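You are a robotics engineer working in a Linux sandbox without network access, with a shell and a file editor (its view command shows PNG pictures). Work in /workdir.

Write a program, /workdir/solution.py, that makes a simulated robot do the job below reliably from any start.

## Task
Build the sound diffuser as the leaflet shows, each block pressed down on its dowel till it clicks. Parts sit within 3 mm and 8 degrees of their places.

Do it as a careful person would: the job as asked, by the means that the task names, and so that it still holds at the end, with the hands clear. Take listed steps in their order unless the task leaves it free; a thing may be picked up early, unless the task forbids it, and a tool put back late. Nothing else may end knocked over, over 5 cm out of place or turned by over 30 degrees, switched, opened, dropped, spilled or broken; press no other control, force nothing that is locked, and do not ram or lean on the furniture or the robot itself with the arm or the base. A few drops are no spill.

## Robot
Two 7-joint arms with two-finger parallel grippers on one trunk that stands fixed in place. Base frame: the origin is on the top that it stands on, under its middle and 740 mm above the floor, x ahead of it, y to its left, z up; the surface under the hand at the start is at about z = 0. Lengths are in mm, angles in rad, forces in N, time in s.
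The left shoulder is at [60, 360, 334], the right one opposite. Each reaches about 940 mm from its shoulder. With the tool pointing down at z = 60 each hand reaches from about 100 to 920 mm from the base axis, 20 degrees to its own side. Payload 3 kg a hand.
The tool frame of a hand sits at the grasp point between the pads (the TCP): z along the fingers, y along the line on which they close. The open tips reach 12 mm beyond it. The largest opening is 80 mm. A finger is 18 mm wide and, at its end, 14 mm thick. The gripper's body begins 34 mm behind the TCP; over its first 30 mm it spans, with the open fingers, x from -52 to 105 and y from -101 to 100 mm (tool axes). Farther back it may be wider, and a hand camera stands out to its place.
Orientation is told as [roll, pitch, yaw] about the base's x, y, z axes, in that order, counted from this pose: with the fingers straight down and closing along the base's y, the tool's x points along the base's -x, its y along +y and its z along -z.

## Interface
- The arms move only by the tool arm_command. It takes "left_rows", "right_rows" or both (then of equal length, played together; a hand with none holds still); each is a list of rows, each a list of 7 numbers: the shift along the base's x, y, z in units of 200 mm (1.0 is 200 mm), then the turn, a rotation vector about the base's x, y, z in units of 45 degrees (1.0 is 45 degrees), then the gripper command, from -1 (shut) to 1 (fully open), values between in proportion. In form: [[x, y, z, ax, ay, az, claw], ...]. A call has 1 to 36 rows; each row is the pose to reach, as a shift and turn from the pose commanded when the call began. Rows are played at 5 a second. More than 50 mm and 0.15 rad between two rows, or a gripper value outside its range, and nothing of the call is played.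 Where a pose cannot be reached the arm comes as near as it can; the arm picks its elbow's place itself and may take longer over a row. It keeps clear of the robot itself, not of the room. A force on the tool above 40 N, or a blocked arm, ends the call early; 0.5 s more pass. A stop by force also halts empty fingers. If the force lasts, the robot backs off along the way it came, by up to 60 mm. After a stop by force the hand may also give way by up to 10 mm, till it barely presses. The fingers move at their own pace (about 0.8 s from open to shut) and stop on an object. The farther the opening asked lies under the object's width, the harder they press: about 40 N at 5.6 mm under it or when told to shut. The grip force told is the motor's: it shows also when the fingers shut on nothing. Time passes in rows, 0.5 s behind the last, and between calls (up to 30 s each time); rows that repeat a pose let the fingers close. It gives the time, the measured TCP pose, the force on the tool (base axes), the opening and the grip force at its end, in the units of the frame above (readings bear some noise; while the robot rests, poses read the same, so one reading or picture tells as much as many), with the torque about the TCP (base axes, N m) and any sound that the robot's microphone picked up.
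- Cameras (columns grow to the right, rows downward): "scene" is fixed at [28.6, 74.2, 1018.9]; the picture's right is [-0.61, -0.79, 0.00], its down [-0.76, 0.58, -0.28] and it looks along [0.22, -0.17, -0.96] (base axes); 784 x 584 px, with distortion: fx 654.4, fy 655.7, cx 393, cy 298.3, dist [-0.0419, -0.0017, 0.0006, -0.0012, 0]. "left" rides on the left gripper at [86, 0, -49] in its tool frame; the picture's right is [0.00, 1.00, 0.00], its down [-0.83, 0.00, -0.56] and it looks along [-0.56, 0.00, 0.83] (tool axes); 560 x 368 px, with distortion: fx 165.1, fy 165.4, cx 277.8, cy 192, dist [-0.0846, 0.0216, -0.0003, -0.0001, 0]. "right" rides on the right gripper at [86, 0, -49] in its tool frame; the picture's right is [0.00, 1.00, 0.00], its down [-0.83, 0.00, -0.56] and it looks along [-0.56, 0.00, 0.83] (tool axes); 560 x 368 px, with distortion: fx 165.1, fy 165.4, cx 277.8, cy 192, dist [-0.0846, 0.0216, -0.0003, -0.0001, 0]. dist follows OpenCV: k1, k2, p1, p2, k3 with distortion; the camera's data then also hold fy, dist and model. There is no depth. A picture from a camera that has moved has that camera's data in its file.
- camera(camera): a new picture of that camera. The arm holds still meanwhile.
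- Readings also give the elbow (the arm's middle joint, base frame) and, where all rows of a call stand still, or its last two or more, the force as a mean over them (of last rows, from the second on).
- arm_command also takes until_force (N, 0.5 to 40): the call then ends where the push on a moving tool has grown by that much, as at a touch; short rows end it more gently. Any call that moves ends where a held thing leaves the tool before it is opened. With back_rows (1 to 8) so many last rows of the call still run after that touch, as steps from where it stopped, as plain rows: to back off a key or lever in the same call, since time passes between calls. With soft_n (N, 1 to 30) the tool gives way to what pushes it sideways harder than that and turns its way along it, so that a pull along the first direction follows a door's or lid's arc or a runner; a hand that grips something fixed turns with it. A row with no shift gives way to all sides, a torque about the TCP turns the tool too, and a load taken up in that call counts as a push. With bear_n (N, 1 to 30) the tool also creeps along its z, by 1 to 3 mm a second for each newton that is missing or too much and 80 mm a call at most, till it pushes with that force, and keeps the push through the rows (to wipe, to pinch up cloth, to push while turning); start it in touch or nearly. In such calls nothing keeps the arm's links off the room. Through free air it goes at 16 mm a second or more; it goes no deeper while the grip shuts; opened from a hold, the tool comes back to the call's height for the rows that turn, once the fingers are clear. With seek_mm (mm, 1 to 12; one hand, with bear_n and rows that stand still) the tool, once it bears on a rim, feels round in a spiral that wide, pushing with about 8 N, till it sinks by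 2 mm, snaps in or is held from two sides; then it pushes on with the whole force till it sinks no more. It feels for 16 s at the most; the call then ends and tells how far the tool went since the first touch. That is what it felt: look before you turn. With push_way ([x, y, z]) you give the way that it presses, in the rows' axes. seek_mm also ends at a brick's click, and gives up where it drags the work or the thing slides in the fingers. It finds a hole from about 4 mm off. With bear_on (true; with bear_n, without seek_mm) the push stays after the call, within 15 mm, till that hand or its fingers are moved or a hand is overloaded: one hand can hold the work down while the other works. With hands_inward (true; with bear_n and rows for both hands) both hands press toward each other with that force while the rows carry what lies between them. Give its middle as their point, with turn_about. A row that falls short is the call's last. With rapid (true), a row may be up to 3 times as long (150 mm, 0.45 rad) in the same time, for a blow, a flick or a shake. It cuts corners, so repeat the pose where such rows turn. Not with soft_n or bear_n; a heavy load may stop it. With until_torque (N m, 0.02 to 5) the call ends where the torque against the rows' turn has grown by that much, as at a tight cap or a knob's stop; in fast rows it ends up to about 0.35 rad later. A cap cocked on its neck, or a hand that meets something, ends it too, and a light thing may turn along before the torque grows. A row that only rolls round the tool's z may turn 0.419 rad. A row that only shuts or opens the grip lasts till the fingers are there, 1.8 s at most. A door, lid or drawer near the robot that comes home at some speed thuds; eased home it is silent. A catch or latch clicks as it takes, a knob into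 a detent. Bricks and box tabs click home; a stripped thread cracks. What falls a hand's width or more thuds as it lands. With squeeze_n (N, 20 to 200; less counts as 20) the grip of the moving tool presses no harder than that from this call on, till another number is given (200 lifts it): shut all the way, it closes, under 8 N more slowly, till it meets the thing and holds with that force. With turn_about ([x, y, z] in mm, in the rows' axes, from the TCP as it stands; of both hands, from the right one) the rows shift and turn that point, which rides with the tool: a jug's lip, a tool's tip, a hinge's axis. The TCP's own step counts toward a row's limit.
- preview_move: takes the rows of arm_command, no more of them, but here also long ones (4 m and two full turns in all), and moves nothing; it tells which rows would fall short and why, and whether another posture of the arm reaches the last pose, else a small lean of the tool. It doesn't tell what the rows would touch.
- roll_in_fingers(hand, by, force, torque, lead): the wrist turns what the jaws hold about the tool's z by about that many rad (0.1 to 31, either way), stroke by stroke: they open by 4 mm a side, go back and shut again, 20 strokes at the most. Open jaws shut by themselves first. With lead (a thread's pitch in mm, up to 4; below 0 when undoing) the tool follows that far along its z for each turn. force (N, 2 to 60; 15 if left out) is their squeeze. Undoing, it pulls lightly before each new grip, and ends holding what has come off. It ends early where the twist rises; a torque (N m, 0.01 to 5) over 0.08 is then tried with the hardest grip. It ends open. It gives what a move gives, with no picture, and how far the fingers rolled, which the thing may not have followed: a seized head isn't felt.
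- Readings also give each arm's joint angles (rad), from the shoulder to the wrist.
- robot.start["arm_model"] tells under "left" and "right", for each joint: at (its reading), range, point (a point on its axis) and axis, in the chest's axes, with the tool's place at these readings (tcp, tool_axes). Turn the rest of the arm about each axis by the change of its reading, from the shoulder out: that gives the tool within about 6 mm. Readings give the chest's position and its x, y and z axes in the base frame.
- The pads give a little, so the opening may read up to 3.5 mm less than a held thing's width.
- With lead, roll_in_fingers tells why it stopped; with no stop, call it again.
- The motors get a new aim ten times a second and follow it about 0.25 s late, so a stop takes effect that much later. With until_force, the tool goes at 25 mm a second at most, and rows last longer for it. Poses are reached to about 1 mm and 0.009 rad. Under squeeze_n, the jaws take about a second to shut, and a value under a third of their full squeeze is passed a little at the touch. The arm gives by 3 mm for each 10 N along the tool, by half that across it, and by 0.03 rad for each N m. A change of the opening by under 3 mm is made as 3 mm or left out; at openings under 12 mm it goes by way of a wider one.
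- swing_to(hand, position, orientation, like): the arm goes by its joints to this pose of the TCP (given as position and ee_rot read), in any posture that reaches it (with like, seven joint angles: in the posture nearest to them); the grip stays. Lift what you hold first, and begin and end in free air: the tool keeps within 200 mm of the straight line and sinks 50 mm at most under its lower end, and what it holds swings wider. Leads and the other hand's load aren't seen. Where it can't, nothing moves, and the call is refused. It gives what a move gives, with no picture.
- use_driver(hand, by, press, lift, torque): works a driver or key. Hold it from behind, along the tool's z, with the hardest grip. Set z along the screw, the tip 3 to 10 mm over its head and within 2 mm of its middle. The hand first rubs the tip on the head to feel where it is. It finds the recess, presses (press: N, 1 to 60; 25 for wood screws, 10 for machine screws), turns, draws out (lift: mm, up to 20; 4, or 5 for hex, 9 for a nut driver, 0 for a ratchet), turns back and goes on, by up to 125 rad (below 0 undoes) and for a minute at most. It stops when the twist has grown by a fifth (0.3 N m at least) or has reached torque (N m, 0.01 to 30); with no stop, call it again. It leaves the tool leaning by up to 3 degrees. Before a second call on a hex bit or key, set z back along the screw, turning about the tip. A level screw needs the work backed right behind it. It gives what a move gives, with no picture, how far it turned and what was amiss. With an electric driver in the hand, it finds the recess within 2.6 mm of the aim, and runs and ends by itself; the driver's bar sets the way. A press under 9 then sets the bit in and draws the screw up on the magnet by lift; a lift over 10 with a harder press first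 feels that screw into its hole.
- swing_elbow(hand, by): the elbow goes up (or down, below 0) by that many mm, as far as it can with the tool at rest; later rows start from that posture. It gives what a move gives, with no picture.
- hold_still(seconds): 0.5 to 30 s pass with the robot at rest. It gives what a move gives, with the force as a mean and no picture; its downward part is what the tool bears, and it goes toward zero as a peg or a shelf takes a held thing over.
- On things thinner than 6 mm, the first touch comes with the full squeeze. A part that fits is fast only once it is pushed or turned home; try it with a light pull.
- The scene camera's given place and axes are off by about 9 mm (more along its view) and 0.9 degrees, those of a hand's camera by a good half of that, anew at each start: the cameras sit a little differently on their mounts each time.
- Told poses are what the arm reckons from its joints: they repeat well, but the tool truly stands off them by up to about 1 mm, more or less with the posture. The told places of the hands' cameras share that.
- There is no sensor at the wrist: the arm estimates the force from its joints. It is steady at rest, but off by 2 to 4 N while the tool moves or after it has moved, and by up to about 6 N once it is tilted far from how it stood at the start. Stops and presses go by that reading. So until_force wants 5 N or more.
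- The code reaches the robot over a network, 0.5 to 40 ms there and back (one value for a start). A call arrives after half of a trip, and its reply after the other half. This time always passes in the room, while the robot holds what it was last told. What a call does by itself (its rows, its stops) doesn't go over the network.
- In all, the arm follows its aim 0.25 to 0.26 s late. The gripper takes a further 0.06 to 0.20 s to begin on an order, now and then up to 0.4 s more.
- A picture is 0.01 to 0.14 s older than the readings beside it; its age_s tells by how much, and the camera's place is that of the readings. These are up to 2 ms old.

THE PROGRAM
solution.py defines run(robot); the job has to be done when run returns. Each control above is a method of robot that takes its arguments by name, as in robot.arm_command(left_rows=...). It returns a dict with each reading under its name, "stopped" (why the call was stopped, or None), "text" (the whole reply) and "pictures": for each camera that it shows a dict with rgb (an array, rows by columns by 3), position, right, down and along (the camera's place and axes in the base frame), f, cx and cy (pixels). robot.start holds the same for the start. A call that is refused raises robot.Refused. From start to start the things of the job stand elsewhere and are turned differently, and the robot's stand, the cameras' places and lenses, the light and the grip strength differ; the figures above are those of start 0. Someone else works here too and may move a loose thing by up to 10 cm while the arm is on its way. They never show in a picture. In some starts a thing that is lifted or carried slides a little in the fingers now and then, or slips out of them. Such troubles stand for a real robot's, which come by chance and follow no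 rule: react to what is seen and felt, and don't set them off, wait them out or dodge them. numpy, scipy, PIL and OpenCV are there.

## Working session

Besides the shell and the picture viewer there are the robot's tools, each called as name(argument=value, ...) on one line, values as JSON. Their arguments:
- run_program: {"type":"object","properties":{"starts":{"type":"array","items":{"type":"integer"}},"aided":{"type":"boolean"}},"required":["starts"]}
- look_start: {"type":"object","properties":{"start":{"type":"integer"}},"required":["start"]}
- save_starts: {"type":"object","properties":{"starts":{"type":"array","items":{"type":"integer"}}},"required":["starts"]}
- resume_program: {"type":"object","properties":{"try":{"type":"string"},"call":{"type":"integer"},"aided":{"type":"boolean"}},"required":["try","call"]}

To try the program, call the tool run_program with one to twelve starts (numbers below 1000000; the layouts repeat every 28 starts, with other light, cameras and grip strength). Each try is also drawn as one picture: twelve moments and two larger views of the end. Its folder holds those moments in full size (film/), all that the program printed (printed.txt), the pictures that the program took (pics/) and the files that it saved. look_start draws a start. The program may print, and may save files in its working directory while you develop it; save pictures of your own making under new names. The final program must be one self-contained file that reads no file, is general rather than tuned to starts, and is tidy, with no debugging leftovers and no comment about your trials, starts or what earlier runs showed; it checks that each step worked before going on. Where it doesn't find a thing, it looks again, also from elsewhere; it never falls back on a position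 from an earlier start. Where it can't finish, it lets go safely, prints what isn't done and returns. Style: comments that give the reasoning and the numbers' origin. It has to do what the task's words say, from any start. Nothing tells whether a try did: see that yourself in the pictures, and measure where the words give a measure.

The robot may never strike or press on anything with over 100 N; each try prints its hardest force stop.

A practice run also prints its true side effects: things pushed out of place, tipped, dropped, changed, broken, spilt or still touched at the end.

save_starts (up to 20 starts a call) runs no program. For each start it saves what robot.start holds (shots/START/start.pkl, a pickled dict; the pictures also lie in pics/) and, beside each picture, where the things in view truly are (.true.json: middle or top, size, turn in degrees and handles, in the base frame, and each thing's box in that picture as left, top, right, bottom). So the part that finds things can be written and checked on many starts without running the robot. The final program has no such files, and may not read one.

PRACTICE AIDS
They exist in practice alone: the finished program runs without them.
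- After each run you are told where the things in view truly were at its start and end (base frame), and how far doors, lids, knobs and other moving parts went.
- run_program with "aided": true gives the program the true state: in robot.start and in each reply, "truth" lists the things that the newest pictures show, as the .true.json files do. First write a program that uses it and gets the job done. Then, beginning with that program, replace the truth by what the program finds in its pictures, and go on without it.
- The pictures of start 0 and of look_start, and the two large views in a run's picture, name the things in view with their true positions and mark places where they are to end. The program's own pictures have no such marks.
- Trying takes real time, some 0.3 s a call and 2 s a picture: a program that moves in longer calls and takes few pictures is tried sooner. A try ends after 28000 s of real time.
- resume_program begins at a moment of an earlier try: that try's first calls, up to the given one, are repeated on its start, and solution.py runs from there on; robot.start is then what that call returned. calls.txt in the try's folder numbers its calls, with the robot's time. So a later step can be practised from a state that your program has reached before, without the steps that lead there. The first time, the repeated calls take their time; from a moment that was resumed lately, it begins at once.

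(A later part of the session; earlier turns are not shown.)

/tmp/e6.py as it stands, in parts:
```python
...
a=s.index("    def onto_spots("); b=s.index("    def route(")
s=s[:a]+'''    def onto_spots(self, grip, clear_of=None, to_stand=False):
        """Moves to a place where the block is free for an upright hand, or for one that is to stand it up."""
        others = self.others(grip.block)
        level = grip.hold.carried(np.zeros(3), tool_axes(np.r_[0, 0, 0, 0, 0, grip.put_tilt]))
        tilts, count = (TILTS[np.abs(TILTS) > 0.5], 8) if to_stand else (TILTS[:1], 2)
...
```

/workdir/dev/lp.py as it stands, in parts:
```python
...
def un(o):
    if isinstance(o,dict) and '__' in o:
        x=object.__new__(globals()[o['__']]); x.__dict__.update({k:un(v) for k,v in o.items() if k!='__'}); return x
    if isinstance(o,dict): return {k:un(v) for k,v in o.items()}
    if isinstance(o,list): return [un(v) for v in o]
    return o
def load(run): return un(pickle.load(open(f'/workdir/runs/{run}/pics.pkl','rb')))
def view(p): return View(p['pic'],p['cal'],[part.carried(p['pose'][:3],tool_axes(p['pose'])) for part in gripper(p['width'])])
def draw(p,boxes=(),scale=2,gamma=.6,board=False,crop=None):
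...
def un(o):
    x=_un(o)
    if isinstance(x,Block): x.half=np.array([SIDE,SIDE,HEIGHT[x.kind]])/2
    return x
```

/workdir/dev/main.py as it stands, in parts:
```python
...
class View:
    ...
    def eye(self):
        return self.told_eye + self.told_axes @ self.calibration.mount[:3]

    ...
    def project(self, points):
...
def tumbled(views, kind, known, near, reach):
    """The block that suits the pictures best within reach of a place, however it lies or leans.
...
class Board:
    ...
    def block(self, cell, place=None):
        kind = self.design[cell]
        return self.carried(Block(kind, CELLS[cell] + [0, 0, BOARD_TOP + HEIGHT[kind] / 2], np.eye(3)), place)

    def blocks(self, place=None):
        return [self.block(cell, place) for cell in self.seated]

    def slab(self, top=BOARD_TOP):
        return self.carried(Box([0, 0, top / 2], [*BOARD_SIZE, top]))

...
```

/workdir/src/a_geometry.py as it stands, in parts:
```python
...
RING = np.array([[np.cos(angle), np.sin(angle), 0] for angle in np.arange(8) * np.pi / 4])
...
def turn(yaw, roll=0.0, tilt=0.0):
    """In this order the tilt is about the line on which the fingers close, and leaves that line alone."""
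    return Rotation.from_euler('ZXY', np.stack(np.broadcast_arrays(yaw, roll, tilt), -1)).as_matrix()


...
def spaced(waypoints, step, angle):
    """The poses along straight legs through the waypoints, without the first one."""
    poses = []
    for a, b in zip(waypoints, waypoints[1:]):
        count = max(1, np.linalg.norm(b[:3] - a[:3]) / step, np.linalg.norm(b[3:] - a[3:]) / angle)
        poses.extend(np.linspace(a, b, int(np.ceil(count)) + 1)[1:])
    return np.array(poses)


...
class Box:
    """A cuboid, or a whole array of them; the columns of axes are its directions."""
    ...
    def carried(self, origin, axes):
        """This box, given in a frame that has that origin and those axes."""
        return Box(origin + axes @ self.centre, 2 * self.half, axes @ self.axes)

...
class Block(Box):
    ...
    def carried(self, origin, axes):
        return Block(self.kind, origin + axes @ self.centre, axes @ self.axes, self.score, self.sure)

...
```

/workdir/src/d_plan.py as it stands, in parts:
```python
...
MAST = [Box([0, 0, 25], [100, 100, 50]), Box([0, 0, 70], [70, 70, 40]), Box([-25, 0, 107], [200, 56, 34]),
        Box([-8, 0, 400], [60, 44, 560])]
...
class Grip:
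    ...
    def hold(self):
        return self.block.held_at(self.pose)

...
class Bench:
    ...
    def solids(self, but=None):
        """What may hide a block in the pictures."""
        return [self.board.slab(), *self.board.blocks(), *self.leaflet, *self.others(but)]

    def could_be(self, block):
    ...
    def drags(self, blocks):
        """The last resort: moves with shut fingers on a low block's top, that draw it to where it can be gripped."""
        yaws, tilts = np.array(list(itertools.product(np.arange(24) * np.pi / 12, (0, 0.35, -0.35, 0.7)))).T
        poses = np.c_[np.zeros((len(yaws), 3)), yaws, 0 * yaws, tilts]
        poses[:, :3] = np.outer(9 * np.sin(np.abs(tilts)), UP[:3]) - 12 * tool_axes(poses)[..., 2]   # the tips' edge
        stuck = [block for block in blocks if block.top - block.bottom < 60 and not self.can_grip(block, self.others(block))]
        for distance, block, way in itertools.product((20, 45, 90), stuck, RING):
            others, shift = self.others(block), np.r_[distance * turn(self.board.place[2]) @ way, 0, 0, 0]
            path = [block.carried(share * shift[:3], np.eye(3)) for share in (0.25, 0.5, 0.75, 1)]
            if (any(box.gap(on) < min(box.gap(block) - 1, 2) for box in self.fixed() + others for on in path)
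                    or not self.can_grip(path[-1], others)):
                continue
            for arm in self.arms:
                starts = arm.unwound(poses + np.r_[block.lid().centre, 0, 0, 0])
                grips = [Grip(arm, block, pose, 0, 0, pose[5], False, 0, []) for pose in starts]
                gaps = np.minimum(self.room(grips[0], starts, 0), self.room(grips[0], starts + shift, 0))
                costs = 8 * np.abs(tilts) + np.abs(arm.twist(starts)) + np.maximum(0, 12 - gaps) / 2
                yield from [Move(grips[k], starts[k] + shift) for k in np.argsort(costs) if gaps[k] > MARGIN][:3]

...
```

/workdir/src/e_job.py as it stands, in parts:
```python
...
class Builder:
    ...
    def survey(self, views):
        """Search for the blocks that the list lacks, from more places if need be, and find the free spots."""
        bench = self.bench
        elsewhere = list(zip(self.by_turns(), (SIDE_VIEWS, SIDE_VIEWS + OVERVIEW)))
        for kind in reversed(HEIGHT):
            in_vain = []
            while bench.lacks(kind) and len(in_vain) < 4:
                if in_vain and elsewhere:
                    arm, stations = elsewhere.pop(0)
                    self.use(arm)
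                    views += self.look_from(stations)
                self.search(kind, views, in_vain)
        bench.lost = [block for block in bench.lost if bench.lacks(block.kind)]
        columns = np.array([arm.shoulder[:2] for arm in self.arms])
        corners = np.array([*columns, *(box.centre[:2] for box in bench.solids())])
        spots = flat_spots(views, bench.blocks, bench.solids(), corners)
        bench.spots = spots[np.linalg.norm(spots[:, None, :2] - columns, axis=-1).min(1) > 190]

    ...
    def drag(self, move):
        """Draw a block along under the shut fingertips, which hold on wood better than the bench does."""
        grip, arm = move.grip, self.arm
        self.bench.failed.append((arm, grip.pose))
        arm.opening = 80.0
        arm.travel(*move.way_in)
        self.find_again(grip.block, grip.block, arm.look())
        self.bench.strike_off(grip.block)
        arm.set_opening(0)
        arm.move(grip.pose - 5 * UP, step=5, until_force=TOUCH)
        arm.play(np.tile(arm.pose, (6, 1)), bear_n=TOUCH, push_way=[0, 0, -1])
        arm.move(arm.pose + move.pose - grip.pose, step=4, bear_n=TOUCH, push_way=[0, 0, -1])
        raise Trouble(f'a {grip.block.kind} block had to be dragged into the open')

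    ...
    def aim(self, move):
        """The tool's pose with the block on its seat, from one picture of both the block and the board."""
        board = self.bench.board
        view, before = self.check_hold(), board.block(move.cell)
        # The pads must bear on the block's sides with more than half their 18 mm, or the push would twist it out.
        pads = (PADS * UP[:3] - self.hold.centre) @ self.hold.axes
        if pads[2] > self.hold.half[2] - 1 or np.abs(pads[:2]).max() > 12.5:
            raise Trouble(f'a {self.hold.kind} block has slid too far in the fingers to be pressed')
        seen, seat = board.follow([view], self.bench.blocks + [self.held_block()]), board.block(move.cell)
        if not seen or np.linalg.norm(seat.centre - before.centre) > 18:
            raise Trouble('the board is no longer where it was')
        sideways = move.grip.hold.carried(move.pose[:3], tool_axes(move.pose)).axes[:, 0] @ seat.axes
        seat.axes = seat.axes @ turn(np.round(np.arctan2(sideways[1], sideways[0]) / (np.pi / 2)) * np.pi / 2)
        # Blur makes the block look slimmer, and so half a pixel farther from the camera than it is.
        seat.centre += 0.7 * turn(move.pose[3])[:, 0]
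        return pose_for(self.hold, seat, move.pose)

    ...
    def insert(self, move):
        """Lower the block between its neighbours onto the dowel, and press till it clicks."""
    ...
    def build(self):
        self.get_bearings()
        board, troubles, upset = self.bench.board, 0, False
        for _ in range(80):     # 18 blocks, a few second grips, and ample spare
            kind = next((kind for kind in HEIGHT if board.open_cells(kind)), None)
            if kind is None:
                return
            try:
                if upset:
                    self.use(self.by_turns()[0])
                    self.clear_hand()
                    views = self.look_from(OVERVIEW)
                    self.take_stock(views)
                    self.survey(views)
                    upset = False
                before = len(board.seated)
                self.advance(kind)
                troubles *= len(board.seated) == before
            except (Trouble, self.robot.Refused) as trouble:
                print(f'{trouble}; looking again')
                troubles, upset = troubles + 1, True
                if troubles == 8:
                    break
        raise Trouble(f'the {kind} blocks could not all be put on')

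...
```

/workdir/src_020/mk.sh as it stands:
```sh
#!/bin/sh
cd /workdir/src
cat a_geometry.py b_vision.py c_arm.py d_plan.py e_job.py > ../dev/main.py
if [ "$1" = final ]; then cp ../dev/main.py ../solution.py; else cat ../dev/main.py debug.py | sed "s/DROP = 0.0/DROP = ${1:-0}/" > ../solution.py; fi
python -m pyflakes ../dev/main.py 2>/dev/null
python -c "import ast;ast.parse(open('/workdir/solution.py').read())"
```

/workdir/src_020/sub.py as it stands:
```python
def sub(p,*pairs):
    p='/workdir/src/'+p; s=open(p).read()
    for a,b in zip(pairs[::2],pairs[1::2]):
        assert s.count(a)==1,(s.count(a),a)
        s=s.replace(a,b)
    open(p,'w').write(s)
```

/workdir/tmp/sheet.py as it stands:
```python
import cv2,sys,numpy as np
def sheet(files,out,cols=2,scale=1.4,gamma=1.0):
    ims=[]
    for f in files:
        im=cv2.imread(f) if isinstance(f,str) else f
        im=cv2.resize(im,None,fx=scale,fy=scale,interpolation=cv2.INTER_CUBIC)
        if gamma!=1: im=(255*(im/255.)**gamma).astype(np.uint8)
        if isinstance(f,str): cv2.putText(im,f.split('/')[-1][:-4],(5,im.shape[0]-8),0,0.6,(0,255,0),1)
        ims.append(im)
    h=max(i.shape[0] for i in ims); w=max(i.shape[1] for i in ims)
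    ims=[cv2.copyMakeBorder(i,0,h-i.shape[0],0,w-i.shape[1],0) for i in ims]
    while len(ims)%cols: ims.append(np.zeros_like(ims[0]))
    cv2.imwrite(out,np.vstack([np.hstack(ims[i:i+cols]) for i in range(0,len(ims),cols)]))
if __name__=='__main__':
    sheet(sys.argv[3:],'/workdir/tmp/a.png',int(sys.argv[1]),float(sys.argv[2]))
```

run_program(starts=[25,6], aided=true)

```text
start 25: the program ran to its end; ended at 1288 s after 781 calls; force stops 3, the hardest at 40 N; side effects: none; picture: runs/021_start25/film.png
truly, at the start (base frame, mm): diffuser backboard middle [256.0, -58.0, 17.0], turned -94.0 degrees; pale wooden block middle [224.0, 222.0, 17.0], turned -60.0 degrees; pale wooden block middle [210.0, -250.0, 17.0], turned -87.0 degrees; pale wooden block middle [210.0, -325.0, 17.0], turned -88.0 degrees; honey wooden block middle [210.0, -400.0, 29.0], turned -89.0 degrees; honey wooden block middle [285.0, -250.0, 29.0], turned -86.0 degrees; honey wooden block middle [291.0, 274.0, 29.0], turned -91.0 degrees; honey wooden block middle [291.0, 199.0, 29.0], turned -92.0 degrees; red wooden block middle [285.0, -325.0, 42.0], turned -86.0 degrees; red wooden block middle [291.0, 124.0, 42.0], turned -93.0 degrees; red wooden block middle [285.0, -400.0, 42.0], turned -89.0 degrees; red wooden block middle [360.0, -250.0, 42.0], turned -88.0 degrees; dark wooden block middle [366.0, 274.0, 54.0], turned -94.0 degrees; dark wooden block middle [360.0, -325.0, 54.0], turned -87.0 degrees; dark wooden block middle [366.0, 199.0, 54.0], turned -90.0 degrees; dark wooden block middle [366.0, 124.0, 54.0], turned -93.0 degrees
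truly, at the end (base frame, mm): diffuser backboard middle [254.0, -59.0, 17.0], turned -95.0 degrees; pale wooden block middle [320.0, -65.0, 33.0], turned -95.0 degrees; pale wooden block middle [274.0, -139.0, 33.0], turned -95.0 degrees; pale wooden block middle [249.0, 20.0, 33.0], turned -5.0 degrees; pale wooden block middle [203.0, -54.0, 33.0], turned -95.0 degrees; honey wooden block middle [200.0, -93.0, 45.0], turned -95.0 degrees; honey wooden block middle [327.0, 13.0, 45.0], turned 85.0 degrees; honey wooden block middle [313.0, -142.0, 45.0], turned -95.0 degrees; honey wooden block middle [207.0, -15.0, 45.0], turned -94.0 degrees; honey wooden block middle [281.0, -61.0, 45.0], turned -95.0 degrees; red wooden block middle [235.0, -135.0, 58.0], turned -5.0 degrees; red wooden block middle [288.0, 16.0, 58.0], turned -95.0 degrees; red wooden block middle [246.0, -19.0, 58.0], turned -95.0 degrees; red wooden block middle [316.0, -104.0, 58.0], turned -95.0 degrees; dark wooden block middle [210.0, 24.0, 71.0], turned -94.0 degrees; dark wooden block middle [278.0, -100.0, 70.0], turned -95.0 degrees
a pale block had to be dragged into the open; looking again
a pale block had to be dragged into the open; looking again
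a pale block had to be dragged into the open; looking again
a block slipped out of the fingers; looking again
Done: every block has clicked onto its dowel.

start 6: the program ran to its end; ended at 2240 s after 1248 calls; force stops 2, the hardest at 40 N; side effects: none; picture: runs/021_start6/film.png
truly, at the start (base frame, mm): diffuser backboard middle [274.0, -78.0, 17.0], turned -88.0 degrees; pale wooden block middle [131.0, 236.0, 13.0], turned 72.0 degrees; pale wooden block middle [210.0, -250.0, 17.0], turned -87.0 degrees; pale wooden block middle [81.0, 149.0, 13.0], turned 20.0 degrees; pale wooden block middle [210.0, -325.0, 17.0], turned -88.0 degrees; honey wooden block middle [210.0, -400.0, 29.0], turned -89.0 degrees; honey wooden block middle [210.0, 120.0, 29.0], turned -94.0 degrees; honey wooden block middle [285.0, -250.0, 29.0], turned -86.0 degrees; honey wooden block middle [285.0, 270.0, 29.0], turned -92.0 degrees; honey wooden block middle [285.0, 195.0, 29.0], turned -92.0 degrees; red wooden block middle [285.0, -325.0, 42.0], turned -86.0 degrees; red wooden block middle [285.0, 120.0, 42.0], turned -93.0 degrees; red wooden block middle [285.0, -400.0, 42.0], turned -89.0 degrees; red wooden block middle [360.0, -250.0, 42.0], turned -88.0 degrees; dark wooden block middle [360.0, 270.0, 54.0], turned -94.0 degrees; dark wooden block middle [360.0, -325.0, 54.0], turned -87.0 degrees
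truly, at the end (base frame, mm): diffuser backboard middle [247.0, -33.0, 17.0], turned -89.0 degrees; pale wooden block middle [196.0, -34.0, 33.0], turned 91.0 degrees; pale wooden block middle [275.0, -110.0, 33.0], turned -89.0 degrees; pale wooden block middle [233.0, 45.0, 33.0], turned 1.0 degrees; pale wooden block middle [313.0, -31.0, 33.0], turned -89.0 degrees; honey wooden block middle [196.0, -73.0, 45.0], turned 1.0 degrees; honey wooden block middle [274.0, -32.0, 45.0], turned -88.0 degrees; honey wooden block middle [314.0, -109.0, 45.0], turned -90.0 degrees; honey wooden block middle [311.0, 47.0, 45.0], turned -89.0 degrees; honey wooden block middle [195.0, 5.0, 45.0], turned -89.0 degrees; red wooden block middle [272.0, 46.0, 58.0], turned 1.0 degrees; red wooden block middle [234.0, 6.0, 58.0], turned -178.0 degrees; red wooden block middle [313.0, -70.0, 58.0], turned 1.0 degrees; red wooden block middle [236.0, -111.0, 58.0], turned -88.0 degrees; dark wooden block middle [312.0, 8.0, 70.0], turned -88.0 degrees; dark wooden block middle [274.0, -71.0, 70.0], turned -89.0 degrees
a pale block had to be dragged into the open; looking again
a pale block had to be dragged into the open; looking again
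a pale block had to be dragged into the open; looking again
a block slipped out of the fingers; looking again
a block slipped out of the fingers; looking again
row 5 steps farther than a row can; nothing moved; looking again
a block slipped out of the fingers; looking again
a block slipped out of the fingers; looking again
no honey block can be taken; looking again
Done: every block has clicked onto its dowel.
```

```bash
cd /workdir/runs; for r in 021_start25 021_start6; do grep -E -A26 "^DRAG" $r/trace.txt | grep -E "DRAG|bear_n|tumbled" | cut -c1-210; done; cd ../dev; python st.py 021_start25 021_start6 | cut -c1-200; grep -n "board" ../runs/021_start6/trace.txt | awk '{print $1,$3,$4,$5,$6,$7}' | awk 'NR%6==1' | head -30
```

```text
DRAG [ 64.81 144.18  13.97] [ 64.81 144.18  38.47   2.36   0.     0.  ] [109.69 140.88  38.47   2.36   0.     0.  ]
    130.1 r 6 [ 64.81 144.18  37.03   2.36   0.     0.  ] {'bear_n': 10, 'push_way': [0, 0, -1]} err [ 0.49 -0.38 -0.13  0.22] F [ 0.  -4.9 11.9] w 0.0  
    133.2 r 12 [110.18 140.49  36.9    2.36   0.    -0.  ] {'bear_n': 10, 'push_way': [0, 0, -1]} err [-2.78  0.41  0.    0.  ] F [-0.7 -0.5  0. ] w 0.0 row 12 (right): the force on the tool passed its limit at
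DRAG [ 90.99 146.89  13.04] [ 86.99 146.81  39.9    3.14   0.     0.35] [131.86 143.33  39.9    3.14   0.     0.35]
    191.3 r 6 [ 86.99 146.81  39.27   3.14   0.     0.35] {'bear_n': 10, 'push_way': [0, 0, -1]} err [-0.19  0.39 -0.17  0.03] F [ 1.7 -3.4  9.8] w 0.0  
    194.2 r 12 [131.67 143.72  39.1    3.14   0.     0.35] {'bear_n': 10, 'push_way': [0, 0, -1]} err [-1.57  0.08  0.1   0.1 ] F [-4.8 -2.9  8.5] w 0.0  
DRAG [118.02 146.13  12.9 ] [114.42 148.18  39.76   2.62   0.     0.35] [159.29 144.75  39.76   2.62   0.     0.35]
    252.7 r 6 [114.42 148.18  39.24   2.62   0.     0.35] {'bear_n': 10, 'push_way': [0, 0, -1]} err [ 1.78 -0.78 -0.04 -0.04] F [ 0.1 -4.1 10.5] w 0.0  
    255.6 r 12 [161.07 143.97  39.2    2.62   0.     0.36] {'bear_n': 10, 'push_way': [0, 0, -1]} err [-1.87  1.43 -0.1   0.17] F [-3.4 -0.4  9.4] w 0.0  
DRAG [ 81.87 149.33  14.18] [ 81.87 149.33  38.68   2.36   0.     0.  ] [126.85 150.67  38.68   2.36   0.     0.  ]
    130.9 r 6 [ 81.87 149.33  37.53   2.36   0.     0.  ] {'bear_n': 10, 'push_way': [0, 0, -1]} err [ 0.43 -0.13 -0.03  0.28] F [-0.6 -3.6  9.6] w 0.0  
    132.2 r 12 [127.28 150.54  37.5    2.36  -0.     0.  ] {'bear_n': 10, 'push_way': [0, 0, -1]} err [-38.28   0.26   0.1   -0.06] F [-0.7  0.   2.7] w 0.0 row 4 (right): the force on the tool passed its limit
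DRAG [ 85.26 150.8   12.8 ] [ 81.3  150.77  39.65   3.14   0.     0.35] [126.28 151.99  39.65   3.14   0.     0.35]
    223.7 r 6 [ 81.3  150.77  39.84   3.14   0.     0.35] {'bear_n': 10, 'push_way': [0, 0, -1]} err [-0.9  -0.17 -0.14  0.32] F [-1.9 -2.7 10.6] w 0.0  
    226.6 r 12 [125.38 151.82  39.7    3.15   0.     0.35] {'bear_n': 10, 'push_way': [0, 0, -1]} err [-2.08  0.48  0.2   0.02] F [-7.3 -2.6 11.6] w 0.0  
DRAG [108.88 152.27  12.82] [104.82 152.34  39.68   3.14   0.     0.35] [149.81 153.58  39.68   3.14   0.     0.35]
    286.7 r 6 [104.82 152.34  39.76   3.14   0.     0.35] {'bear_n': 10, 'push_way': [0, 0, -1]} err [ 2.78 -0.64  0.04  0.06] F [ 1.3 -4.5 10.2] w 0.0  
    289.6 r 12 [152.58 152.94  39.8    3.14  -0.     0.36] {'bear_n': 10, 'push_way': [0, 0, -1]} err [-2.28  0.16 -0.1   0.03] F [-7.5 -0.2 10.6] w 0.0  
== 021_start25
r pale  ( 145, 145) t  0   10 -2,16/0:0.83 -2,17/0:0.85 | 12 16 S* | board [ 0.5 -1.2 -0.4] -0.81 -0.72 0.09 
l pale  ( 210,-250) t  0    9 -0,19/0:0.84 |  | board [0.7 0.3 0. ]  ['a block slipped out of the fingers']
l pale  ( 277,-140) t  0    9 1,18/0:0.63 | 12 26* | board [-0.1  0.4 -0.1] -0.62 0.24 -0.42 
r pale  ( 224, 220) t  0    2 -0,20/0:0.81 -0,20/0:0.84 | 12 26* | board [-0.  -0.1 -0.1] -0.82 0.03 0.51 
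l red   ( 285,-325) t  0 None -0,44/-1:0.67 |  | board   
l pale  ( 210,-325) t-15   17 4,18/15:0.74 4,17/15:0.85 | 12 26* | board [-0.1  0.2 -0. ] -0.89 -0.22 -1.2 
l honey ( 122, 223) t 50 None -20,17/32:0.71 |  | board   
l honey ( 536, 306) t-30 None -1,31/30:0.71 |  | board   
l honey ( 511, 241) t  0    0 -0,31/0:0.92 -0,31/0:0.87 | 12 26* | board [0.2 0.6 0.1] -1.11 0.38 -0.72 
l honey ( 285,-250) t  0    4 1,32/0:0.91 1,32/1:0.89 | 12 26* | board [-0.3  0.3 -0. ] -0.37 -0.05 -0.18 
r honey ( 290, 273) t 15   16 -9,31/-15:0.87 -8,31/-15:0.91 | 12* | board [-0.8 -0.6 -0. ] -0.16 -0.27 -0.24 
r honey ( 291, 198) t  0    7 -1,34/-0:0.89 -0,34/-0:0.92 | 12 16 26* | board [-0.9  0.2 -0.1] 0.24 0.4 2.61 
l red   ( 285,-400) t  0 None 1,44/0:0.80 |  | board   
r honey ( 210,-401) t 45 None -22,24/42:0.94 |  | board   
r honey ( 226, 209) t-15   18 8,30/15:0.84 9,30/16:0.83 | 12 26* | board [-0.2 -0.2  0.2] -0.84 0.49 -0.72 
r red   ( 360,-250) t  0    3 1,44/1:0.89 1,44/1:0.89 | 12 26* | board [-0.5 -0.4 -0.1] -1.81 0.26 -0.76 
r red   ( 291, 123) t  0    5 -0,45/0:0.89 -0,45/1:0.85 | 12 26* | board [-0.2 -0.3 -0.3] -0.68 -0.23 1.6 
r red   ( 464, 255) t  0   11 -1,45/0:0.83 -0,45/1:0.78 | 12 12 26* | board [0.4 0.2 0.2] -1.48 -0.35 1.08 
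l red   ( 464, 148) t  0   14 -1,47/0:0.92 -1,47/0:0.92 | 12 26* | board [-0.2 -0.3 -0.1] -1.75 0.02 1.03 
l dark  ( 365, 198) t  0    1 1,58/0:0.59 1,57/0:0.66 | 12 12 26* | board [-0.5 -0.5  0.1] -1.11 0.83 0.6 
l dark  ( 366, 273) t  0   15 1,57/0:0.73 2,57/0:0.78 | 12 12 16 26* | board [-1.4  2.1 -0.2] -1.42 0.02 0.06 
l dark  ( 366, 123) t  0   12 1,56/1:0.75 0,56/1:0.79 | 12 12 26* | board [-0.4 -0.  -0. ] -1.43 -0.58 -0.12 
l dark  ( 360,-326) t  0    8 0,57/1:0.82 0,57/1:0.84 | 12 12 26* | board [-0.3 -0.3  0. ] -1.71 -1.06 0.4 
l dark  ( 361,-401) t-15   19 14,55/15:0.81 14,55/15:0.76 | 12 12 26* | board [ 0.1 -0.6 -0.1] -0.44 -0.07 -0.51 
== 021_start6
r pale  ( 138, 155) t  0   10 -3,17/0:0.88 -3,17/1:0.87 | 12 16 S* | board [ 0.2 -0.1 -0.1] 0.08 -0.48 -0.24 
l pale  ( 209,-250) t  0    9 -0,19/0:0.86 -0,19/0:0.84 | 12 16* | board [-0.8  0.6 -0.2] -0.06 -0.03 -0.8 
r pale  ( 131, 236) t-15   17 -4,21/15:0.80 -4,21/15:0.83 | 12 26* | board [-0.2 -0.1 -0. ] -0.21 -0.18 -0.75 
l red   ( 284,-325) t  0 None -0,44/0:0.76 |  | board   
l pale  ( 209,-325) t-15    2 5,18/14:0.73 5,17/14:0.64 | 12 16 S* | board [0.1 0.2 0. ] -0.82 -1.05 -1.31 
l honey ( 285,-250) t  0    4 -0,31/-0:0.85 0,31/0:0.81 | 12 16 S 26* | board [-3.2  3.1  0.1] 1.76 0.66 -0.29 
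r honey ( 210, 120) t  0   16 0,31/0:0.93 |  | board [-0.3  0.1  0.1]  ['a block slipped out of the fingers']
r honey ( 216, -34) t  7   16  |  | board [0. 0. 0.]  ['a block slipped out of the fingers']
r honey ( 290,  39) t 53 None  |  | board   
r honey ( 290,  39) t 53 None -8,30/40:0.74 |  | board   
r honey (  69, 149) t  0   16 -1,32/-0:0.94 |  | board [-0.6 -0.3  0.1]  ['a block slipped out of the fingers']
r honey ( 285, 270) t 15    0 -9,34/-17:0.81 -9,34/-17:0.86 | 12 16 S* | board [-0.2 -4.4 -2. ] -0.21 -0.06 1.36 
l dark  ( 360, 195) t  0 None 1,57/0:0.71 |  | board   
l honey ( 285, 195) t 15   16 -7,31/-15:0.79 -7,31/-14:0.86 | 12 26* | board [-0.8  0.6 -0.2] -1.37 -0.63 0.57 
l dark  ( 258,-296) t  0 None 0,61/0:0.76 |  | board   
l red   ( 285,-400) t  0 None  |  | board   ['a block slipped out of the fingers']
l red   ( 286,-401) t  1 None 0,45/0:0.67 |  | board   
r honey ( 210,-400) t 45 None -24,23/41:0.84 |  | board   
l honey ( 223,-251) t  0   18 -0,32/-0:0.78 0,32/0:0.84 | 12 16 26* | board [0.3 0.3 0. ] -0.92 -0.14 0.43 ['no honey block can be taken']
l honey (  51, -55) t-34 None 7,27/35:0.54 |  | board   
l honey ( 308,  43) t-30 None -2,32/34:0.88 |  | board   
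l honey ( 308,  42) t  0    7 -0,32/0:0.84 -0,32/1:0.82 | 12 26* | board [0.3 0.9 0.2] -1.33 0.39 1.44 
l red   ( 451, 171) t  0    5 -1,44/0:0.82 -0,44/0:0.79 | 12* | board [ 0.5  1.2 -0.1] -1.2 0.31 1.41 
l red   ( 547, 244) t  0    3 -0,45/0:0.79 -0,45/0:0.86 | 12 26* | board [0.7 0.6 0.3] -1.67 0.11 2.19 
l red   ( 359,-250) t  0   14 -1,46/1:0.90 -1,47/0:0.91 | 12 16* | board [-0.1  0.6 -0. ] -1.65 -0.29 2.2 
l red   ( 261, 140) t 15   11 -11,44/-15:0.79 -11,44/-15:0.72 | 12 12 26* | board [-0.  -0.2 -0.2] -0.72 -0.15 1.52 
l dark  ( 360, 269) t  0    1 -0,58/0:0.74 0,58/1:0.84 | 12 12 26* | board [-0.5 -0.  -0.1] -0.69 0.11 1.42 
l dark  ( 360, 120) t  0   15 -0,57/1:0.77 -0,57/1:0.73 | 12 12 26* | board [-0.2  1.1 -0.2] -2.3 0.57 0.97 
l dark  ( 462, 280) t  0   12 1,57/0:0.80 0,57/0:0.79 | 12 12 26* | board [0.4 0.2 0. ] -1.93 -0.9 1.65 
l dark  ( 360,-327) t  0    8 0,59/0:0.70 0,59/1:0.72 | 12 12 26* | board [0.3 0.1 0.2] -2.31 -0.39 3.25 
l dark  ( 360,-400) t-15   19 15,55/15:0.79 15,56/16:0.75 | 12 12 26* | board [-0.1  0.1 -0.3] -1.81 -0.25 0.63 
58: [274.84 -78.46 1.55] True 0.1s
259: [275.4 -78.59 1.34] True 12.6s
366: [274.57 -78.06 1.3 ] True
451: [271.46 -74.79 1.47] True 0.1s
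748: [246.18 -33.03 3.29] True 0.2s
881: [245.49 -37.08 1.55] True 0.3s
1168: [245.63 -36.61 1.67] True 0.1s
1242: [246.28 -34.8 1.69] True 0.1s
1314: [247. -34.69 1.72] True 0.2s
1388: [248.41 -34.17 1.99] True 0.2s
1462: [246.96 -33.38 1.62] True 0.2s
```

```bash
cd /workdir/runs; grep -n -E "^(MOVE|TROUBLE|STOCK)|tumbled|lost|PREVIEW" 021_start6/trace.txt | cut -c1-170 | sed -n '33,75p'; grep -n -i "refus\|farther" 021_start6/calls.txt | cut -c1-300
```

```text
477:  lost [('honey', array([218., -37.,  78.]))]
478:  tumbled honey pics 92 n 4 [217.55 -36.68  77.77] 130 -> [216.23 -34.88  51.47] tilt 9 lean 9 score 0.68 6s TRUE d [-0.23 -0.12 -0.47] tilt 9
487:  tumbled honey pics 96 n 8 [216.23 -34.88  51.47] 45 -> [216.32 -34.6   51.71] tilt 9 lean 9 score 0.63 6s TRUE d [-0.32 -0.4  -0.71] tilt 9
488:STOCK [0, 0, 0, 0] 8 16s d(360,-327,50)0.68/3.4 d(360,-400,52)0.62/1.8 d(360,195,53)0.61/3.8 d(360,269,54)0.60/2.5 d(360,120,53)0.58/6.6 r(359,-250,40)0.73/5.7 r(285,
489:MOVE right honey [216.32 -34.6   51.71] [212.92 -30.88  83.21   1.56  -0.11   0.12] 54.0 -> 16 [218.62 -37.08  76.9    1.6    0.    -0.  ] cost 2.9 cpu 335
502:TROUBLE a block slipped out of the fingers
527:  lost [('honey', array([216., -35., 164.]))]
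528:  tumbled honey pics 103 n 4 [215.58 -35.02 163.93] 130 -> [291.13  39.13  54.03] tilt 88 lean 29 score 0.70 7s TRUE d [-0.13 -0.13 -0.03] tilt 93
537:  tumbled honey pics 107 n 8 [291.13  39.13  54.03] 45 -> [290.85  39.57  54.17] tilt 88 lean 29 score 0.68 7s TRUE d [ 0.15 -0.57 -0.17] tilt 93
538:STOCK [0, 0, 0, 0] 8 17s d(360,-327,50)0.68/3.4 d(360,-400,52)0.62/1.8 d(360,195,53)0.61/3.8 d(360,269,54)0.60/2.5 d(360,120,53)0.58/6.6 r(359,-250,40)0.73/5.7 r(285,
542:MOVE right honey [290.85  39.57  54.17] [307.54  25.86  75.34  -1.25  -0.5    0.92] 54.0 -> None [526.47 279.57  42.22   0.52   0.    -0.7 ] cost 11.5 cpu 369
583:  lost [('honey', array([294.,  37.,  52.]))]
584:  tumbled honey pics 115 n 4 [293.78  37.16  52.41] 130 -> [291.08  38.96  53.58] tilt 87 lean 28 score 0.72 7s TRUE d [-0.08  0.04  0.42] tilt 93
593:  tumbled honey pics 119 n 8 [291.08  38.96  53.58] 45 -> [290.82  39.64  53.91] tilt 88 lean 28 score 0.69 8s TRUE d [ 0.18 -0.64  0.09] tilt 93
594:STOCK [0, 0, 0, 0] 8 19s d(360,-327,50)0.68/3.4 d(360,-400,52)0.62/1.8 d(360,195,53)0.61/3.8 d(360,269,54)0.60/2.5 d(360,120,53)0.58/6.6 r(359,-250,40)0.73/5.7 r(285,
598:MOVE right honey [290.82  39.64  53.91] [307.1   25.62  75.2   -1.26  -0.49   0.92] 54.0 -> None [ 92.86 148.    42.22   3.14   0.    -0.7 ] cost 11.8 cpu 405
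623:MOVE right honey [ 69.08 149.83  24.85] [ 69.08 149.83  56.75   3.08   0.    -0.  ] 54.0 -> 16 [193.09   3.35  76.9    3.21   0.     0.  ] cost 3.6 cpu 407
643:TROUBLE a block slipped out of the fingers
667:  lost [('honey', array([194.,   5., 117.]))]
668:  tumbled honey pics 133 n 4 [193.67   5.5  116.93] 130 -> [ 50.91 -61.07  27.13] tilt 89 lean 38 score 0.62 6s TRUE d [ 0.09  0.07 -0.63] tilt 90
675:  tumbled honey pics 136 n 7 [ 50.91 -61.07  27.13] 45 -> [ 52.3  -59.52  28.86] tilt 90 lean 35 score 0.42 5s TRUE d [-0.3  -0.48 -2.36] tilt 90
680:  tumbled honey pics 138 n 9 [193.67   5.5  116.93] 130 -> [ 52.33 -59.37  28.97] tilt 90 lean 35 score 0.43 9s TRUE d [-0.33  0.37 -2.97] tilt 90
694:  tumbled honey pics 142 n 13 [528.23 599.26  26.62] 45 -> [488.72 636.82  18.89] tilt 89 lean 15 score 0.32 5s TRUE d [-203.72 -366.82   10.11] tilt 0
707:  tumbled honey pics 148 n 19 [193.67   5.5  116.93] 130 -> [ 46.49 -56.71  26.12] tilt 14 lean 14 score 0.33 8s TRUE d [ 5.51  0.71 -7.12] tilt 90
716:  tumbled honey pics 152 n 23 [285.92 233.13  27.81] 45 -> [285.49 265.68  75.42] tilt 0 lean 0 score 0.06 5s TRUE d [ -0.49   4.32 -46.42] tilt 0
717:  tumbled honey pics 152 n 23 [193.67   5.5  116.93] 130 -> [ 52.44 -55.21  20.  ] tilt 90 lean 0 score 0.32 8s TRUE d [-0.44 -0.79 -1.  ] tilt 90
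726:  tumbled honey pics 156 n 27 [438.55 576.76  21.17] 45 -> [451.71 637.38  17.45] tilt 89 lean 15 score 0.23 5s TRUE d [-166.71 -367.38   11.55] tilt 0
727:STOCK [0, 1, 0, 0] 27 69s d(360,-327,50)0.68/3.4 d(360,-400,52)0.62/1.8 d(360,195,53)0.61/3.8 d(360,269,54)0.60/2.5 d(360,120,53)0.58/6.6 r(359,-250,40)0.73/5.7 r(285
731:MOVE right honey [285.34 270.79  28.7 ] [284.59 270.81  60.5    3.12  -0.     0.26] 54.0 -> 0 [306.88  49.82  76.8    3.2    0.     0.26] cost 5.5 cpu 493
772:   PREVIEW left [[420.9, 560.5, 400.1, 0.5, 0.0, 0.0], [210.79, -400.7, 148.92, -3.13, 0.0, -0.26], [210.79, -400.7, 60.18, -3.13, 0.0, -0.26], [210.79, -400.7, 191.8
773:   PREVIEW left [[420.9, 560.5, 400.1, 0.5, 0.0, 0.0], [210.79, -400.7, 148.92, -3.13, 0.0, -0.26], [210.79, -400.7, 60.18, -3.13, 0.0, -0.26], [210.79, -400.7, 191.8
774:MOVE left dark [360.33 195.25  53.72] [360.32 195.25 110.62  -1.58   0.    -0.  ] 54.0 -> None [ 260.   -296.    106.9    -2.09    0.     -0.  ] cost 2.8 cpu 518
797:MOVE left honey [285.24 195.46  28.52] [285.22 194.71  60.32  -1.59   0.     0.26] 54.0 -> 16 [193.65  -0.36  76.8   -1.55   0.     0.26] cost 5.2 cpu 520
834:MOVE left dark [ 258.84 -296.87   53.09] [ 258.84 -296.87  109.99   -2.09    0.     -0.  ] 54.0 -> None [464.   280.   106.9   -1.05   0.     0.  ] cost 3.8 cpu 524
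858:MOVE left red [ 285.14 -400.85   40.8 ] [ 285.14 -400.85   85.2    -3.15    0.      0.  ] 54.0 -> None [548.   316.    81.9   -0.52   0.     0.  ] cost 4.7 cpu 528
871:TROUBLE a block slipped out of the fingers
891:  lost [('honey', array([194.,   5., 117.])), ('red', array([ 287., -397.,  173.]))]
892:  tumbled red pics 187 n 4 [ 286.61 -396.91  173.32] 130 -> [ 287.02 -402.04   41.64] tilt 5 lean 5 score 0.69 6s TRUE d [-0.02  1.04 -0.14] tilt 0
901:  tumbled red pics 191 n 8 [ 287.02 -402.04   41.64] 45 -> [ 286.94 -401.83   43.2 ] tilt 1 lean 1 score 0.68 6s TRUE d [ 0.06  0.83 -1.7 ] tilt 0
902:  tumbled honey pics 191 n 8 [193.67   5.5  116.93] 130 -> [ 51.49 -55.98  19.06] tilt 89 lean 1 score 0.64 8s TRUE d [ 0.51 -0.02 -0.06] tilt 90
903:   PREVIEW left [[315.49, -432.73, 180.67, 1.05, 0.0, 0.44], [270.0, -105.0, 155.34, -2.09, 0.0, 0.44], [162.03, -105.0, 155.34, -2.09, 0.0, 0.44]] [1.12 0.99 0.15 1.
908:   PREVIEW left [[124.98, 41.3, 187.31, -0.52, 0.0, 0.0], [270.0, -130.17, 187.31, -1.05, 0.0, 0.0], [-46.5, -130.17, 187.31, -1.05, 0.0, 0.0]] [ 0.77 -0.53  0.72  2.
909:   PREVIEW left [[124.98, 41.3, 187.31, -0.52, 0.0, 0.0], [270.0, -152.7, 187.31, -3.67, 0.0, 0.0], [-23.98, -152.7, 187.31, -3.67, 0.0, 0.0]] [ 0.77 -0.53  0.72  2.9
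```

```bash
cd /workdir/runs; sed -n '555,562p' 021_start6/trace.txt | cut -c1-200;  sed -n '910,1130p' 021_start6/trace.txt | grep -E "^(MOVE|TROUBLE|STOCK)|tumbled|lost|PREVIEW" | cut -c1-170; cd ../dev; cat > t1.py <<'E'
from lp import *
P=load('021_start6'); ims=[]
C=un(pickle.load(open('../runs/021_start6/calls.pkl','rb')))
c=[c for c in C if c['pics']==136][0]
for i in (132,133,134,135,136,137):
    v=view(P[i]); u=v.project(np.array([[52,-58,20.]]))[0].astype(int); x0=np.clip(u[0]-70,0,420); y0=np.clip(u[1]-60,0,248)
    ims.append(draw(P[i],[c['found']],scale=3,gamma=.5,crop=(x0,y0,x0+140,y0+120)))
cv2.imwrite('/tmp/a.png',np.vstack([np.hstack(ims[:3]),np.hstack(ims[3:])]))
E
python t1.py
```

```text
    938.0 r 3 [310.12  23.98 183.43  -1.23  -0.5    0.92]  err [ 0.58  0.52 -0.03  0.16] F [ 2.3 -1.   0.3] w 37.5  
    946.2 r 36 [310.12  23.98  75.43  -1.23  -0.5    0.92] {'until_force': 10} err [ 0.78  0.62 -0.13  0.21] F [ 1.5 -1.  -0.3] w 37.5  
    947.2 r 9 [310.12  23.98  48.43  -1.23  -0.5    0.92] {'until_force': 10} err [ 0.68  0.72 25.67  0.16] F [ 1.6 -2.2  1.1] w 37.5 row 2 (right): the force on the tool changed by as much as was ask
    948.3 r 1 [310.12  23.98  74.13  -1.23  -0.5    0.92]  err [ 0.68  0.72 -0.03  0.16] F [ 1.3 -2.1  0.3] w 46.5  
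    949.4 r 3 [310.12  23.98 179.95  -1.23  -0.5    0.92]  err [ 0.18  0.52 -0.25  0.07] F [ 1.6 -0.4  0.2] w 46.5  
    952.8 r 13 [ 397.23 -330.    309.25    0.      0.      0.44]  err [ 0.17  0.6  -0.05 -0.16] F [-1.4 -0.4  0.3] w 80.0  
   pic 111 look_from_any
    956.4 r 11 [347.23   0.   339.25   0.     0.     0.44]  err [ 0.87 -0.9   0.45 -0.05] F [-0.8 -1.  -0.2] w 80.0  
   PREVIEW left [[124.98, 41.3, 187.31, -0.52, 0.0, 0.0], [270.0, -167.23, 155.34, -3.67, 0.0, 0.44], [1.19, -167.23, 155.34, -3.67, 0.0, 0.44]] [ 0.77 -0.53  0.72  2.92 
   PREVIEW left [[124.98, 41.3, 187.31, -0.52, 0.0, 0.0], [270.0, 41.3, 187.31, -0.52, 0.0, 0.0], [-60.95, -184.64, 155.34, -3.14, 0.0, 0.44]] [ 0.77 -0.53  0.72  2.92  0
  tumbled honey pics 194 n 11 [ 50.5  -55.7   16.31] 45 -> [ 51.45 -55.92  18.63] tilt 90 lean 0 score 0.42 6s TRUE d [ 0.55 -0.08  0.37] tilt 90
  tumbled honey pics 196 n 13 [193.67   5.5  116.93] 130 -> [191.39   5.8   53.31] tilt 90 lean 0 score 0.30 8s TRUE d [ 1.61 -4.8  -8.31] tilt 0
   PREVIEW left [[256.79, 613.84, 279.25, 0.87, 0.0, 0.44], [270.0, -105.08, 158.0, -2.09, 0.0, 0.44], [163.14, -105.08, 158.0, -2.09, 0.0, 0.44]] [-0.26 -0.43 -0.62  2.5
   PREVIEW left [[126.09, 41.23, 189.97, -0.52, 0.0, 0.0], [270.0, -130.25, 189.97, -1.05, 0.0, 0.0], [-45.39, -130.25, 189.97, -1.05, 0.0, 0.0]] [ 1.05 -0.46  0.37  2.93
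   PREVIEW left [[126.09, 41.23, 189.97, -0.52, 0.0, 0.0], [270.0, -152.77, 189.97, -3.67, 0.0, 0.0], [-22.87, -152.77, 189.97, -3.67, 0.0, 0.0]] [ 1.05 -0.46  0.37  2.93
   PREVIEW left [[126.09, 41.23, 189.97, -0.52, 0.0, 0.0], [270.0, -167.31, 158.0, -3.67, 0.0, 0.44], [2.3, -167.31, 158.0, -3.67, 0.0, 0.44]] [ 1.05 -0.46  0.37  2.93  0
   PREVIEW left [[126.09, 41.23, 189.97, -0.52, 0.0, 0.0], [270.0, 41.23, 189.97, -0.52, 0.0, 0.0], [-59.85, -184.72, 158.0, -3.14, 0.0, 0.44]] [ 1.05 -0.46  0.37  2.93  
  tumbled honey pics 199 n 16 [ 51.61 -55.77  18.97] 45 -> [ 51.36 -56.11  20.75] tilt 89 lean 1 score 0.29 6s TRUE d [ 0.64  0.11 -1.75] tilt 90
  tumbled honey pics 205 n 22 [193.67   5.5  116.93] 130 -> [176.44  12.34  73.65] tilt 57 lean 37 score 0.29 10s TRUE d [ 16.56 -11.34 -28.65] tilt 0
   PREVIEW right [[170.0, 136.18, 276.81, 1.57, 0.0, 0.17], [370.0, 136.18, 276.81, 1.57, 0.0, 0.17], [305.96, 487.46, 166.54, 4.71, 0.0, 0.44]] [ 0.29  0.07  1.08  2.15 
   PREVIEW right [[170.0, 136.18, 276.81, 1.57, 0.0, 0.17], [370.0, 136.18, 276.81, 1.57, 0.0, 0.17], [305.96, 487.46, 236.54, 4.71, 0.0, 0.44]] [ 0.29  0.07  1.08  2.15 
  tumbled honey pics 209 n 26 [434.91 598.92  27.51] 45 -> [445.17 637.13  17.52] tilt 87 lean 15 score 0.28 6s TRUE d [-136.17 -594.13   27.48] tilt 0
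  tumbled honey pics 209 n 26 [193.67   5.5  116.93] 130 -> [176.44  12.34  73.65] tilt 57 lean 37 score 0.29 10s TRUE d [ 16.56 -11.34 -28.65] tilt 0
  tumbled honey pics 213 n 30 [541.9  593.27  22.42] 45 -> [565.76 637.54  17.48] tilt 89 lean 16 score 0.26 5s TRUE d [-256.76 -594.54   27.52] tilt 0
STOCK [0, 1, 0, 0] 30 93s d(360,-327,50)0.68/3.4 d(360,-400,52)0.62/1.8 d(360,269,54)0.60/2.5 d(360,120,53)0.58/6.6 r(359,-250,40)0.73/5.7 h(210,-400,28)0.65/1.7 r(261,14
MOVE left red [ 286.94 -401.83   43.2 ] [ 286.24 -401.43   87.59   -3.13    0.01    0.02] 54.0 -> None [548.   244.    81.9   -0.52   0.    -0.  ] cost 4.7 cpu 625
MOVE right honey [ 210.04 -400.7    28.38] [ 212.09 -400.68   59.43    0.01   -0.      0.79] 54.0 -> None [ 224.   -245.95   56.05    1.57    0.      0.79] cost 6.5 cpu 6
MOVE left honey [ 223.5  -251.04   26.95] [ 223.5  -251.05   58.85   -3.14   -0.      0.  ] 54.0 -> 18 [195.07 -77.46  76.9   -3.11   0.    -0.  ] cost 4.1 cpu 628
TROUBLE no honey block can be taken
  lost [('honey', array([194.,   5., 117.]))]
  tumbled honey pics 234 n 4 [193.67   5.5  116.93] 130 -> [ 50.6  -55.78  16.06] tilt 90 lean 0 score 0.69 6s TRUE d [ 1.4  -0.22  2.94] tilt 90
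   PREVIEW left [[125.08, 41.22, 187.06, -0.52, 0.0, 0.0], [270.0, -130.26, 187.06, -1.05, 0.0, 0.0], [-46.4, -130.26, 187.06, -1.05, 0.0, 0.0]] [-1.06  0.59  2.29  2.91 
   PREVIEW left [[125.08, 41.22, 187.06, -0.52, 0.0, 0.0], [270.0, -152.78, 187.06, -3.67, 0.0, 0.0], [-23.88, -152.78, 187.06, -3.67, 0.0, 0.0]] [-1.06  0.59  2.29  2.91
   PREVIEW left [[125.08, 41.22, 187.06, -0.52, 0.0, 0.0], [270.0, -167.31, 155.09, -3.67, 0.0, 0.44], [1.29, -167.31, 155.09, -3.67, 0.0, 0.44]] [-1.06  0.59  2.29  2.91
   PREVIEW left [[125.08, 41.22, 187.06, -0.52, 0.0, 0.0], [270.0, 41.22, 187.06, -0.52, 0.0, 0.0], [-60.86, -184.73, 155.09, -3.14, 0.0, 0.44]] [-1.06  0.59  2.29  2.91 
  tumbled honey pics 237 n 7 [ 50.6  -55.78  16.06] 45 -> [ 51.22 -55.96  18.5 ] tilt 89 lean 1 score 0.46 6s TRUE d [ 0.78 -0.04  0.5 ] tilt 90
STOCK [0, 0, 0, 0] 7 16s d(360,-327,50)0.68/3.4 d(360,-400,52)0.62/1.8 d(360,269,54)0.60/2.5 d(360,120,53)0.58/6.6 r(359,-250,40)0.73/5.7 r(261,140,41)0.73/4.7 r(451,171,
MOVE left honey [ 51.22 -55.96  18.5 ] [ 55.75 -65.42  43.95  -4.3    0.02  -0.6 ] 66.0 -> None [319.55  42.74 114.38  -3.14   0.    -0.61] cost 9.2 cpu 651
MOVE left honey [308.63  43.87  88.18] [308.85  60.32 113.7   -1.58  -0.    -0.52] 54.0 -> None [308.88  17.23 111.45  -1.57   0.     1.05] cost 7.4 cpu 653
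```

View /tmp/a.png

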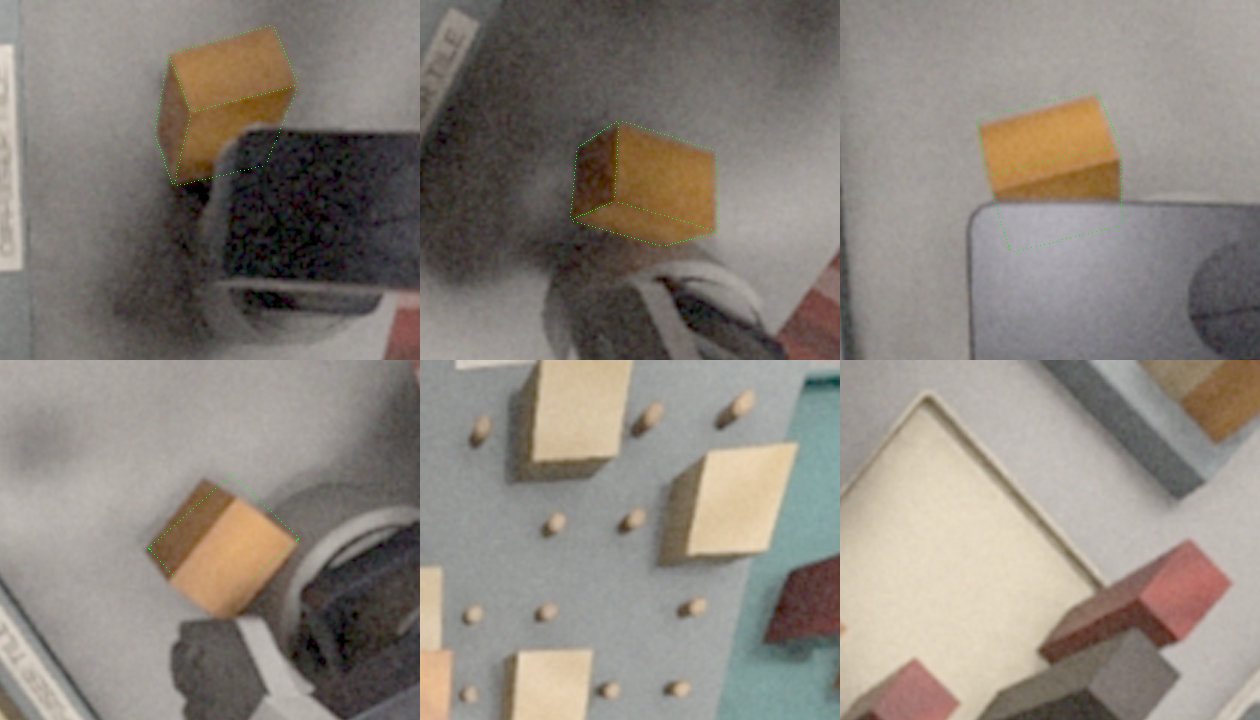

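```bash
cd /workdir/src; cat > /tmp/e4.py <<'E'
import sys; sys.path.insert(0,'/workdir/src')
from sub import sub
sub('a_geometry.py',
'''        count = max(1, np.linalg.norm(b[:3] - a[:3]) / step, np.linalg.norm(b[3:] - a[3:]) / angle)
''','''        skew = 1 + max(abs(a[4]), abs(b[4])) / 2    # with roll, the turns by yaw and by tilt partly add up
        count = max(1, np.linalg.norm(b[:3] - a[:3]) / step, skew * np.linalg.norm(b[3:] - a[3:]) / angle)
''')
sub('d_plan.py',
'''        """What may hide a block in the pictures."""
        return [self.board.slab(), *self.board.blocks(), *self.leaflet, *self.others(but)]
''','''        """What may hide a block in the pictures. The mast's foot is left out: it is low, and rounder than its box."""
        columns = [Box([*arm.shoulder[:2], 200], [105, 105, 400]) for arm in self.arms]
        return [self.board.slab(), *self.board.blocks(), *self.leaflet, *MAST[1:], *columns, *self.others(but)]
''',
'''        """The last resort: moves with shut fingers on a low block's top, that draw it to where it can be gripped."""
        yaws, tilts = np.array(list(itertools.product(np.arange(24) * np.pi / 12, (0, 0.35, -0.35, 0.7)))).T
''','''        """The last resort: moves with shut fingers on a low block's top, that draw it to where it can be gripped.

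        The hand is tilted, since flat tips would jam if the block rocks. The tips slide on the block about as much
        as the block on the bench, so a stroke ends after 45 mm, before they slide off; the next one is planned anew.
        """
        yaws, tilts = np.array(list(itertools.product(np.arange(24) * np.pi / 12, (0.35, -0.35, 0.7)))).T
''',
'''        for distance, block, way in itertools.product((20, 45, 90), stuck, RING):
            others, shift = self.others(block), np.r_[distance * turn(self.board.place[2]) @ way, 0, 0, 0]
            path = [block.carried(share * shift[:3], np.eye(3)) for share in (0.25, 0.5, 0.75, 1)]
''','''        for distance, block, way in itertools.product((25, 50, 100), stuck, RING @ turn(self.board.place[2]).T):
            others, shift = self.others(block), np.r_[45 * way, 0, 0, 0]
            path = [block.carried(share * distance * way, np.eye(3)) for share in (0.25, 0.5, 0.75, 1)]
''')
sub('e_job.py',
'''        """Draw a block along under the shut fingertips, which hold on wood better than the bench does."""''',
'''        """Draw a block along under the shut fingertips; where it ends up has to be seen."""''',
'''        corners = np.array([*columns, *(box.centre[:2] for box in bench.solids())])''',
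'''        corners = np.array([*columns, *(box.centre[:2] for box in [bench.board.slab(), *bench.leaflet, *bench.blocks])])''',
'''        # The pads must bear on the block's sides with more than half their 18 mm, or the push would twist it out.
''','''        # The pads must bear on the block's sides with some 5 of their 18 mm, or the push would twist it out.
''',
'pads[2] > self.hold.half[2] - 1 or','pads[2] > self.hold.half[2] + 4.5 or',
'for _ in range(80):     # 18','for _ in range(100):    # 18',
'if troubles == 8:','if troubles == 12:')
E
python /tmp/e4.py; ./mk.sh; cd ../dev; cat > t1.py <<'E'
from lp import *
P=load('021_start6')
C=un(pickle.load(open('../runs/021_start6/calls.pkl','rb')))
for c in C:
    if c['kind']=='honey' and c['pics'] in (136,194,199,237) and c['reach']==45:
        V=[view(P[i]) for i in c['views']]
        b=tumbled(V,'honey',c['known']+MAST[1:],c['near'],45); print(c['pics'],'%.2f'%c['found'].score,'->','%.2f'%b.score,b.centre)
E
python t1.py
```

```text
136 0.42 -> 0.45 [ 52.31 -59.43  29.12]
194 0.42 -> 0.63 [ 51.43 -55.91  18.62]
199 0.29 -> 0.60 [ 51.32 -56.02  20.43]
237 0.46 -> 0.64 [ 51.23 -55.96  18.55]
```

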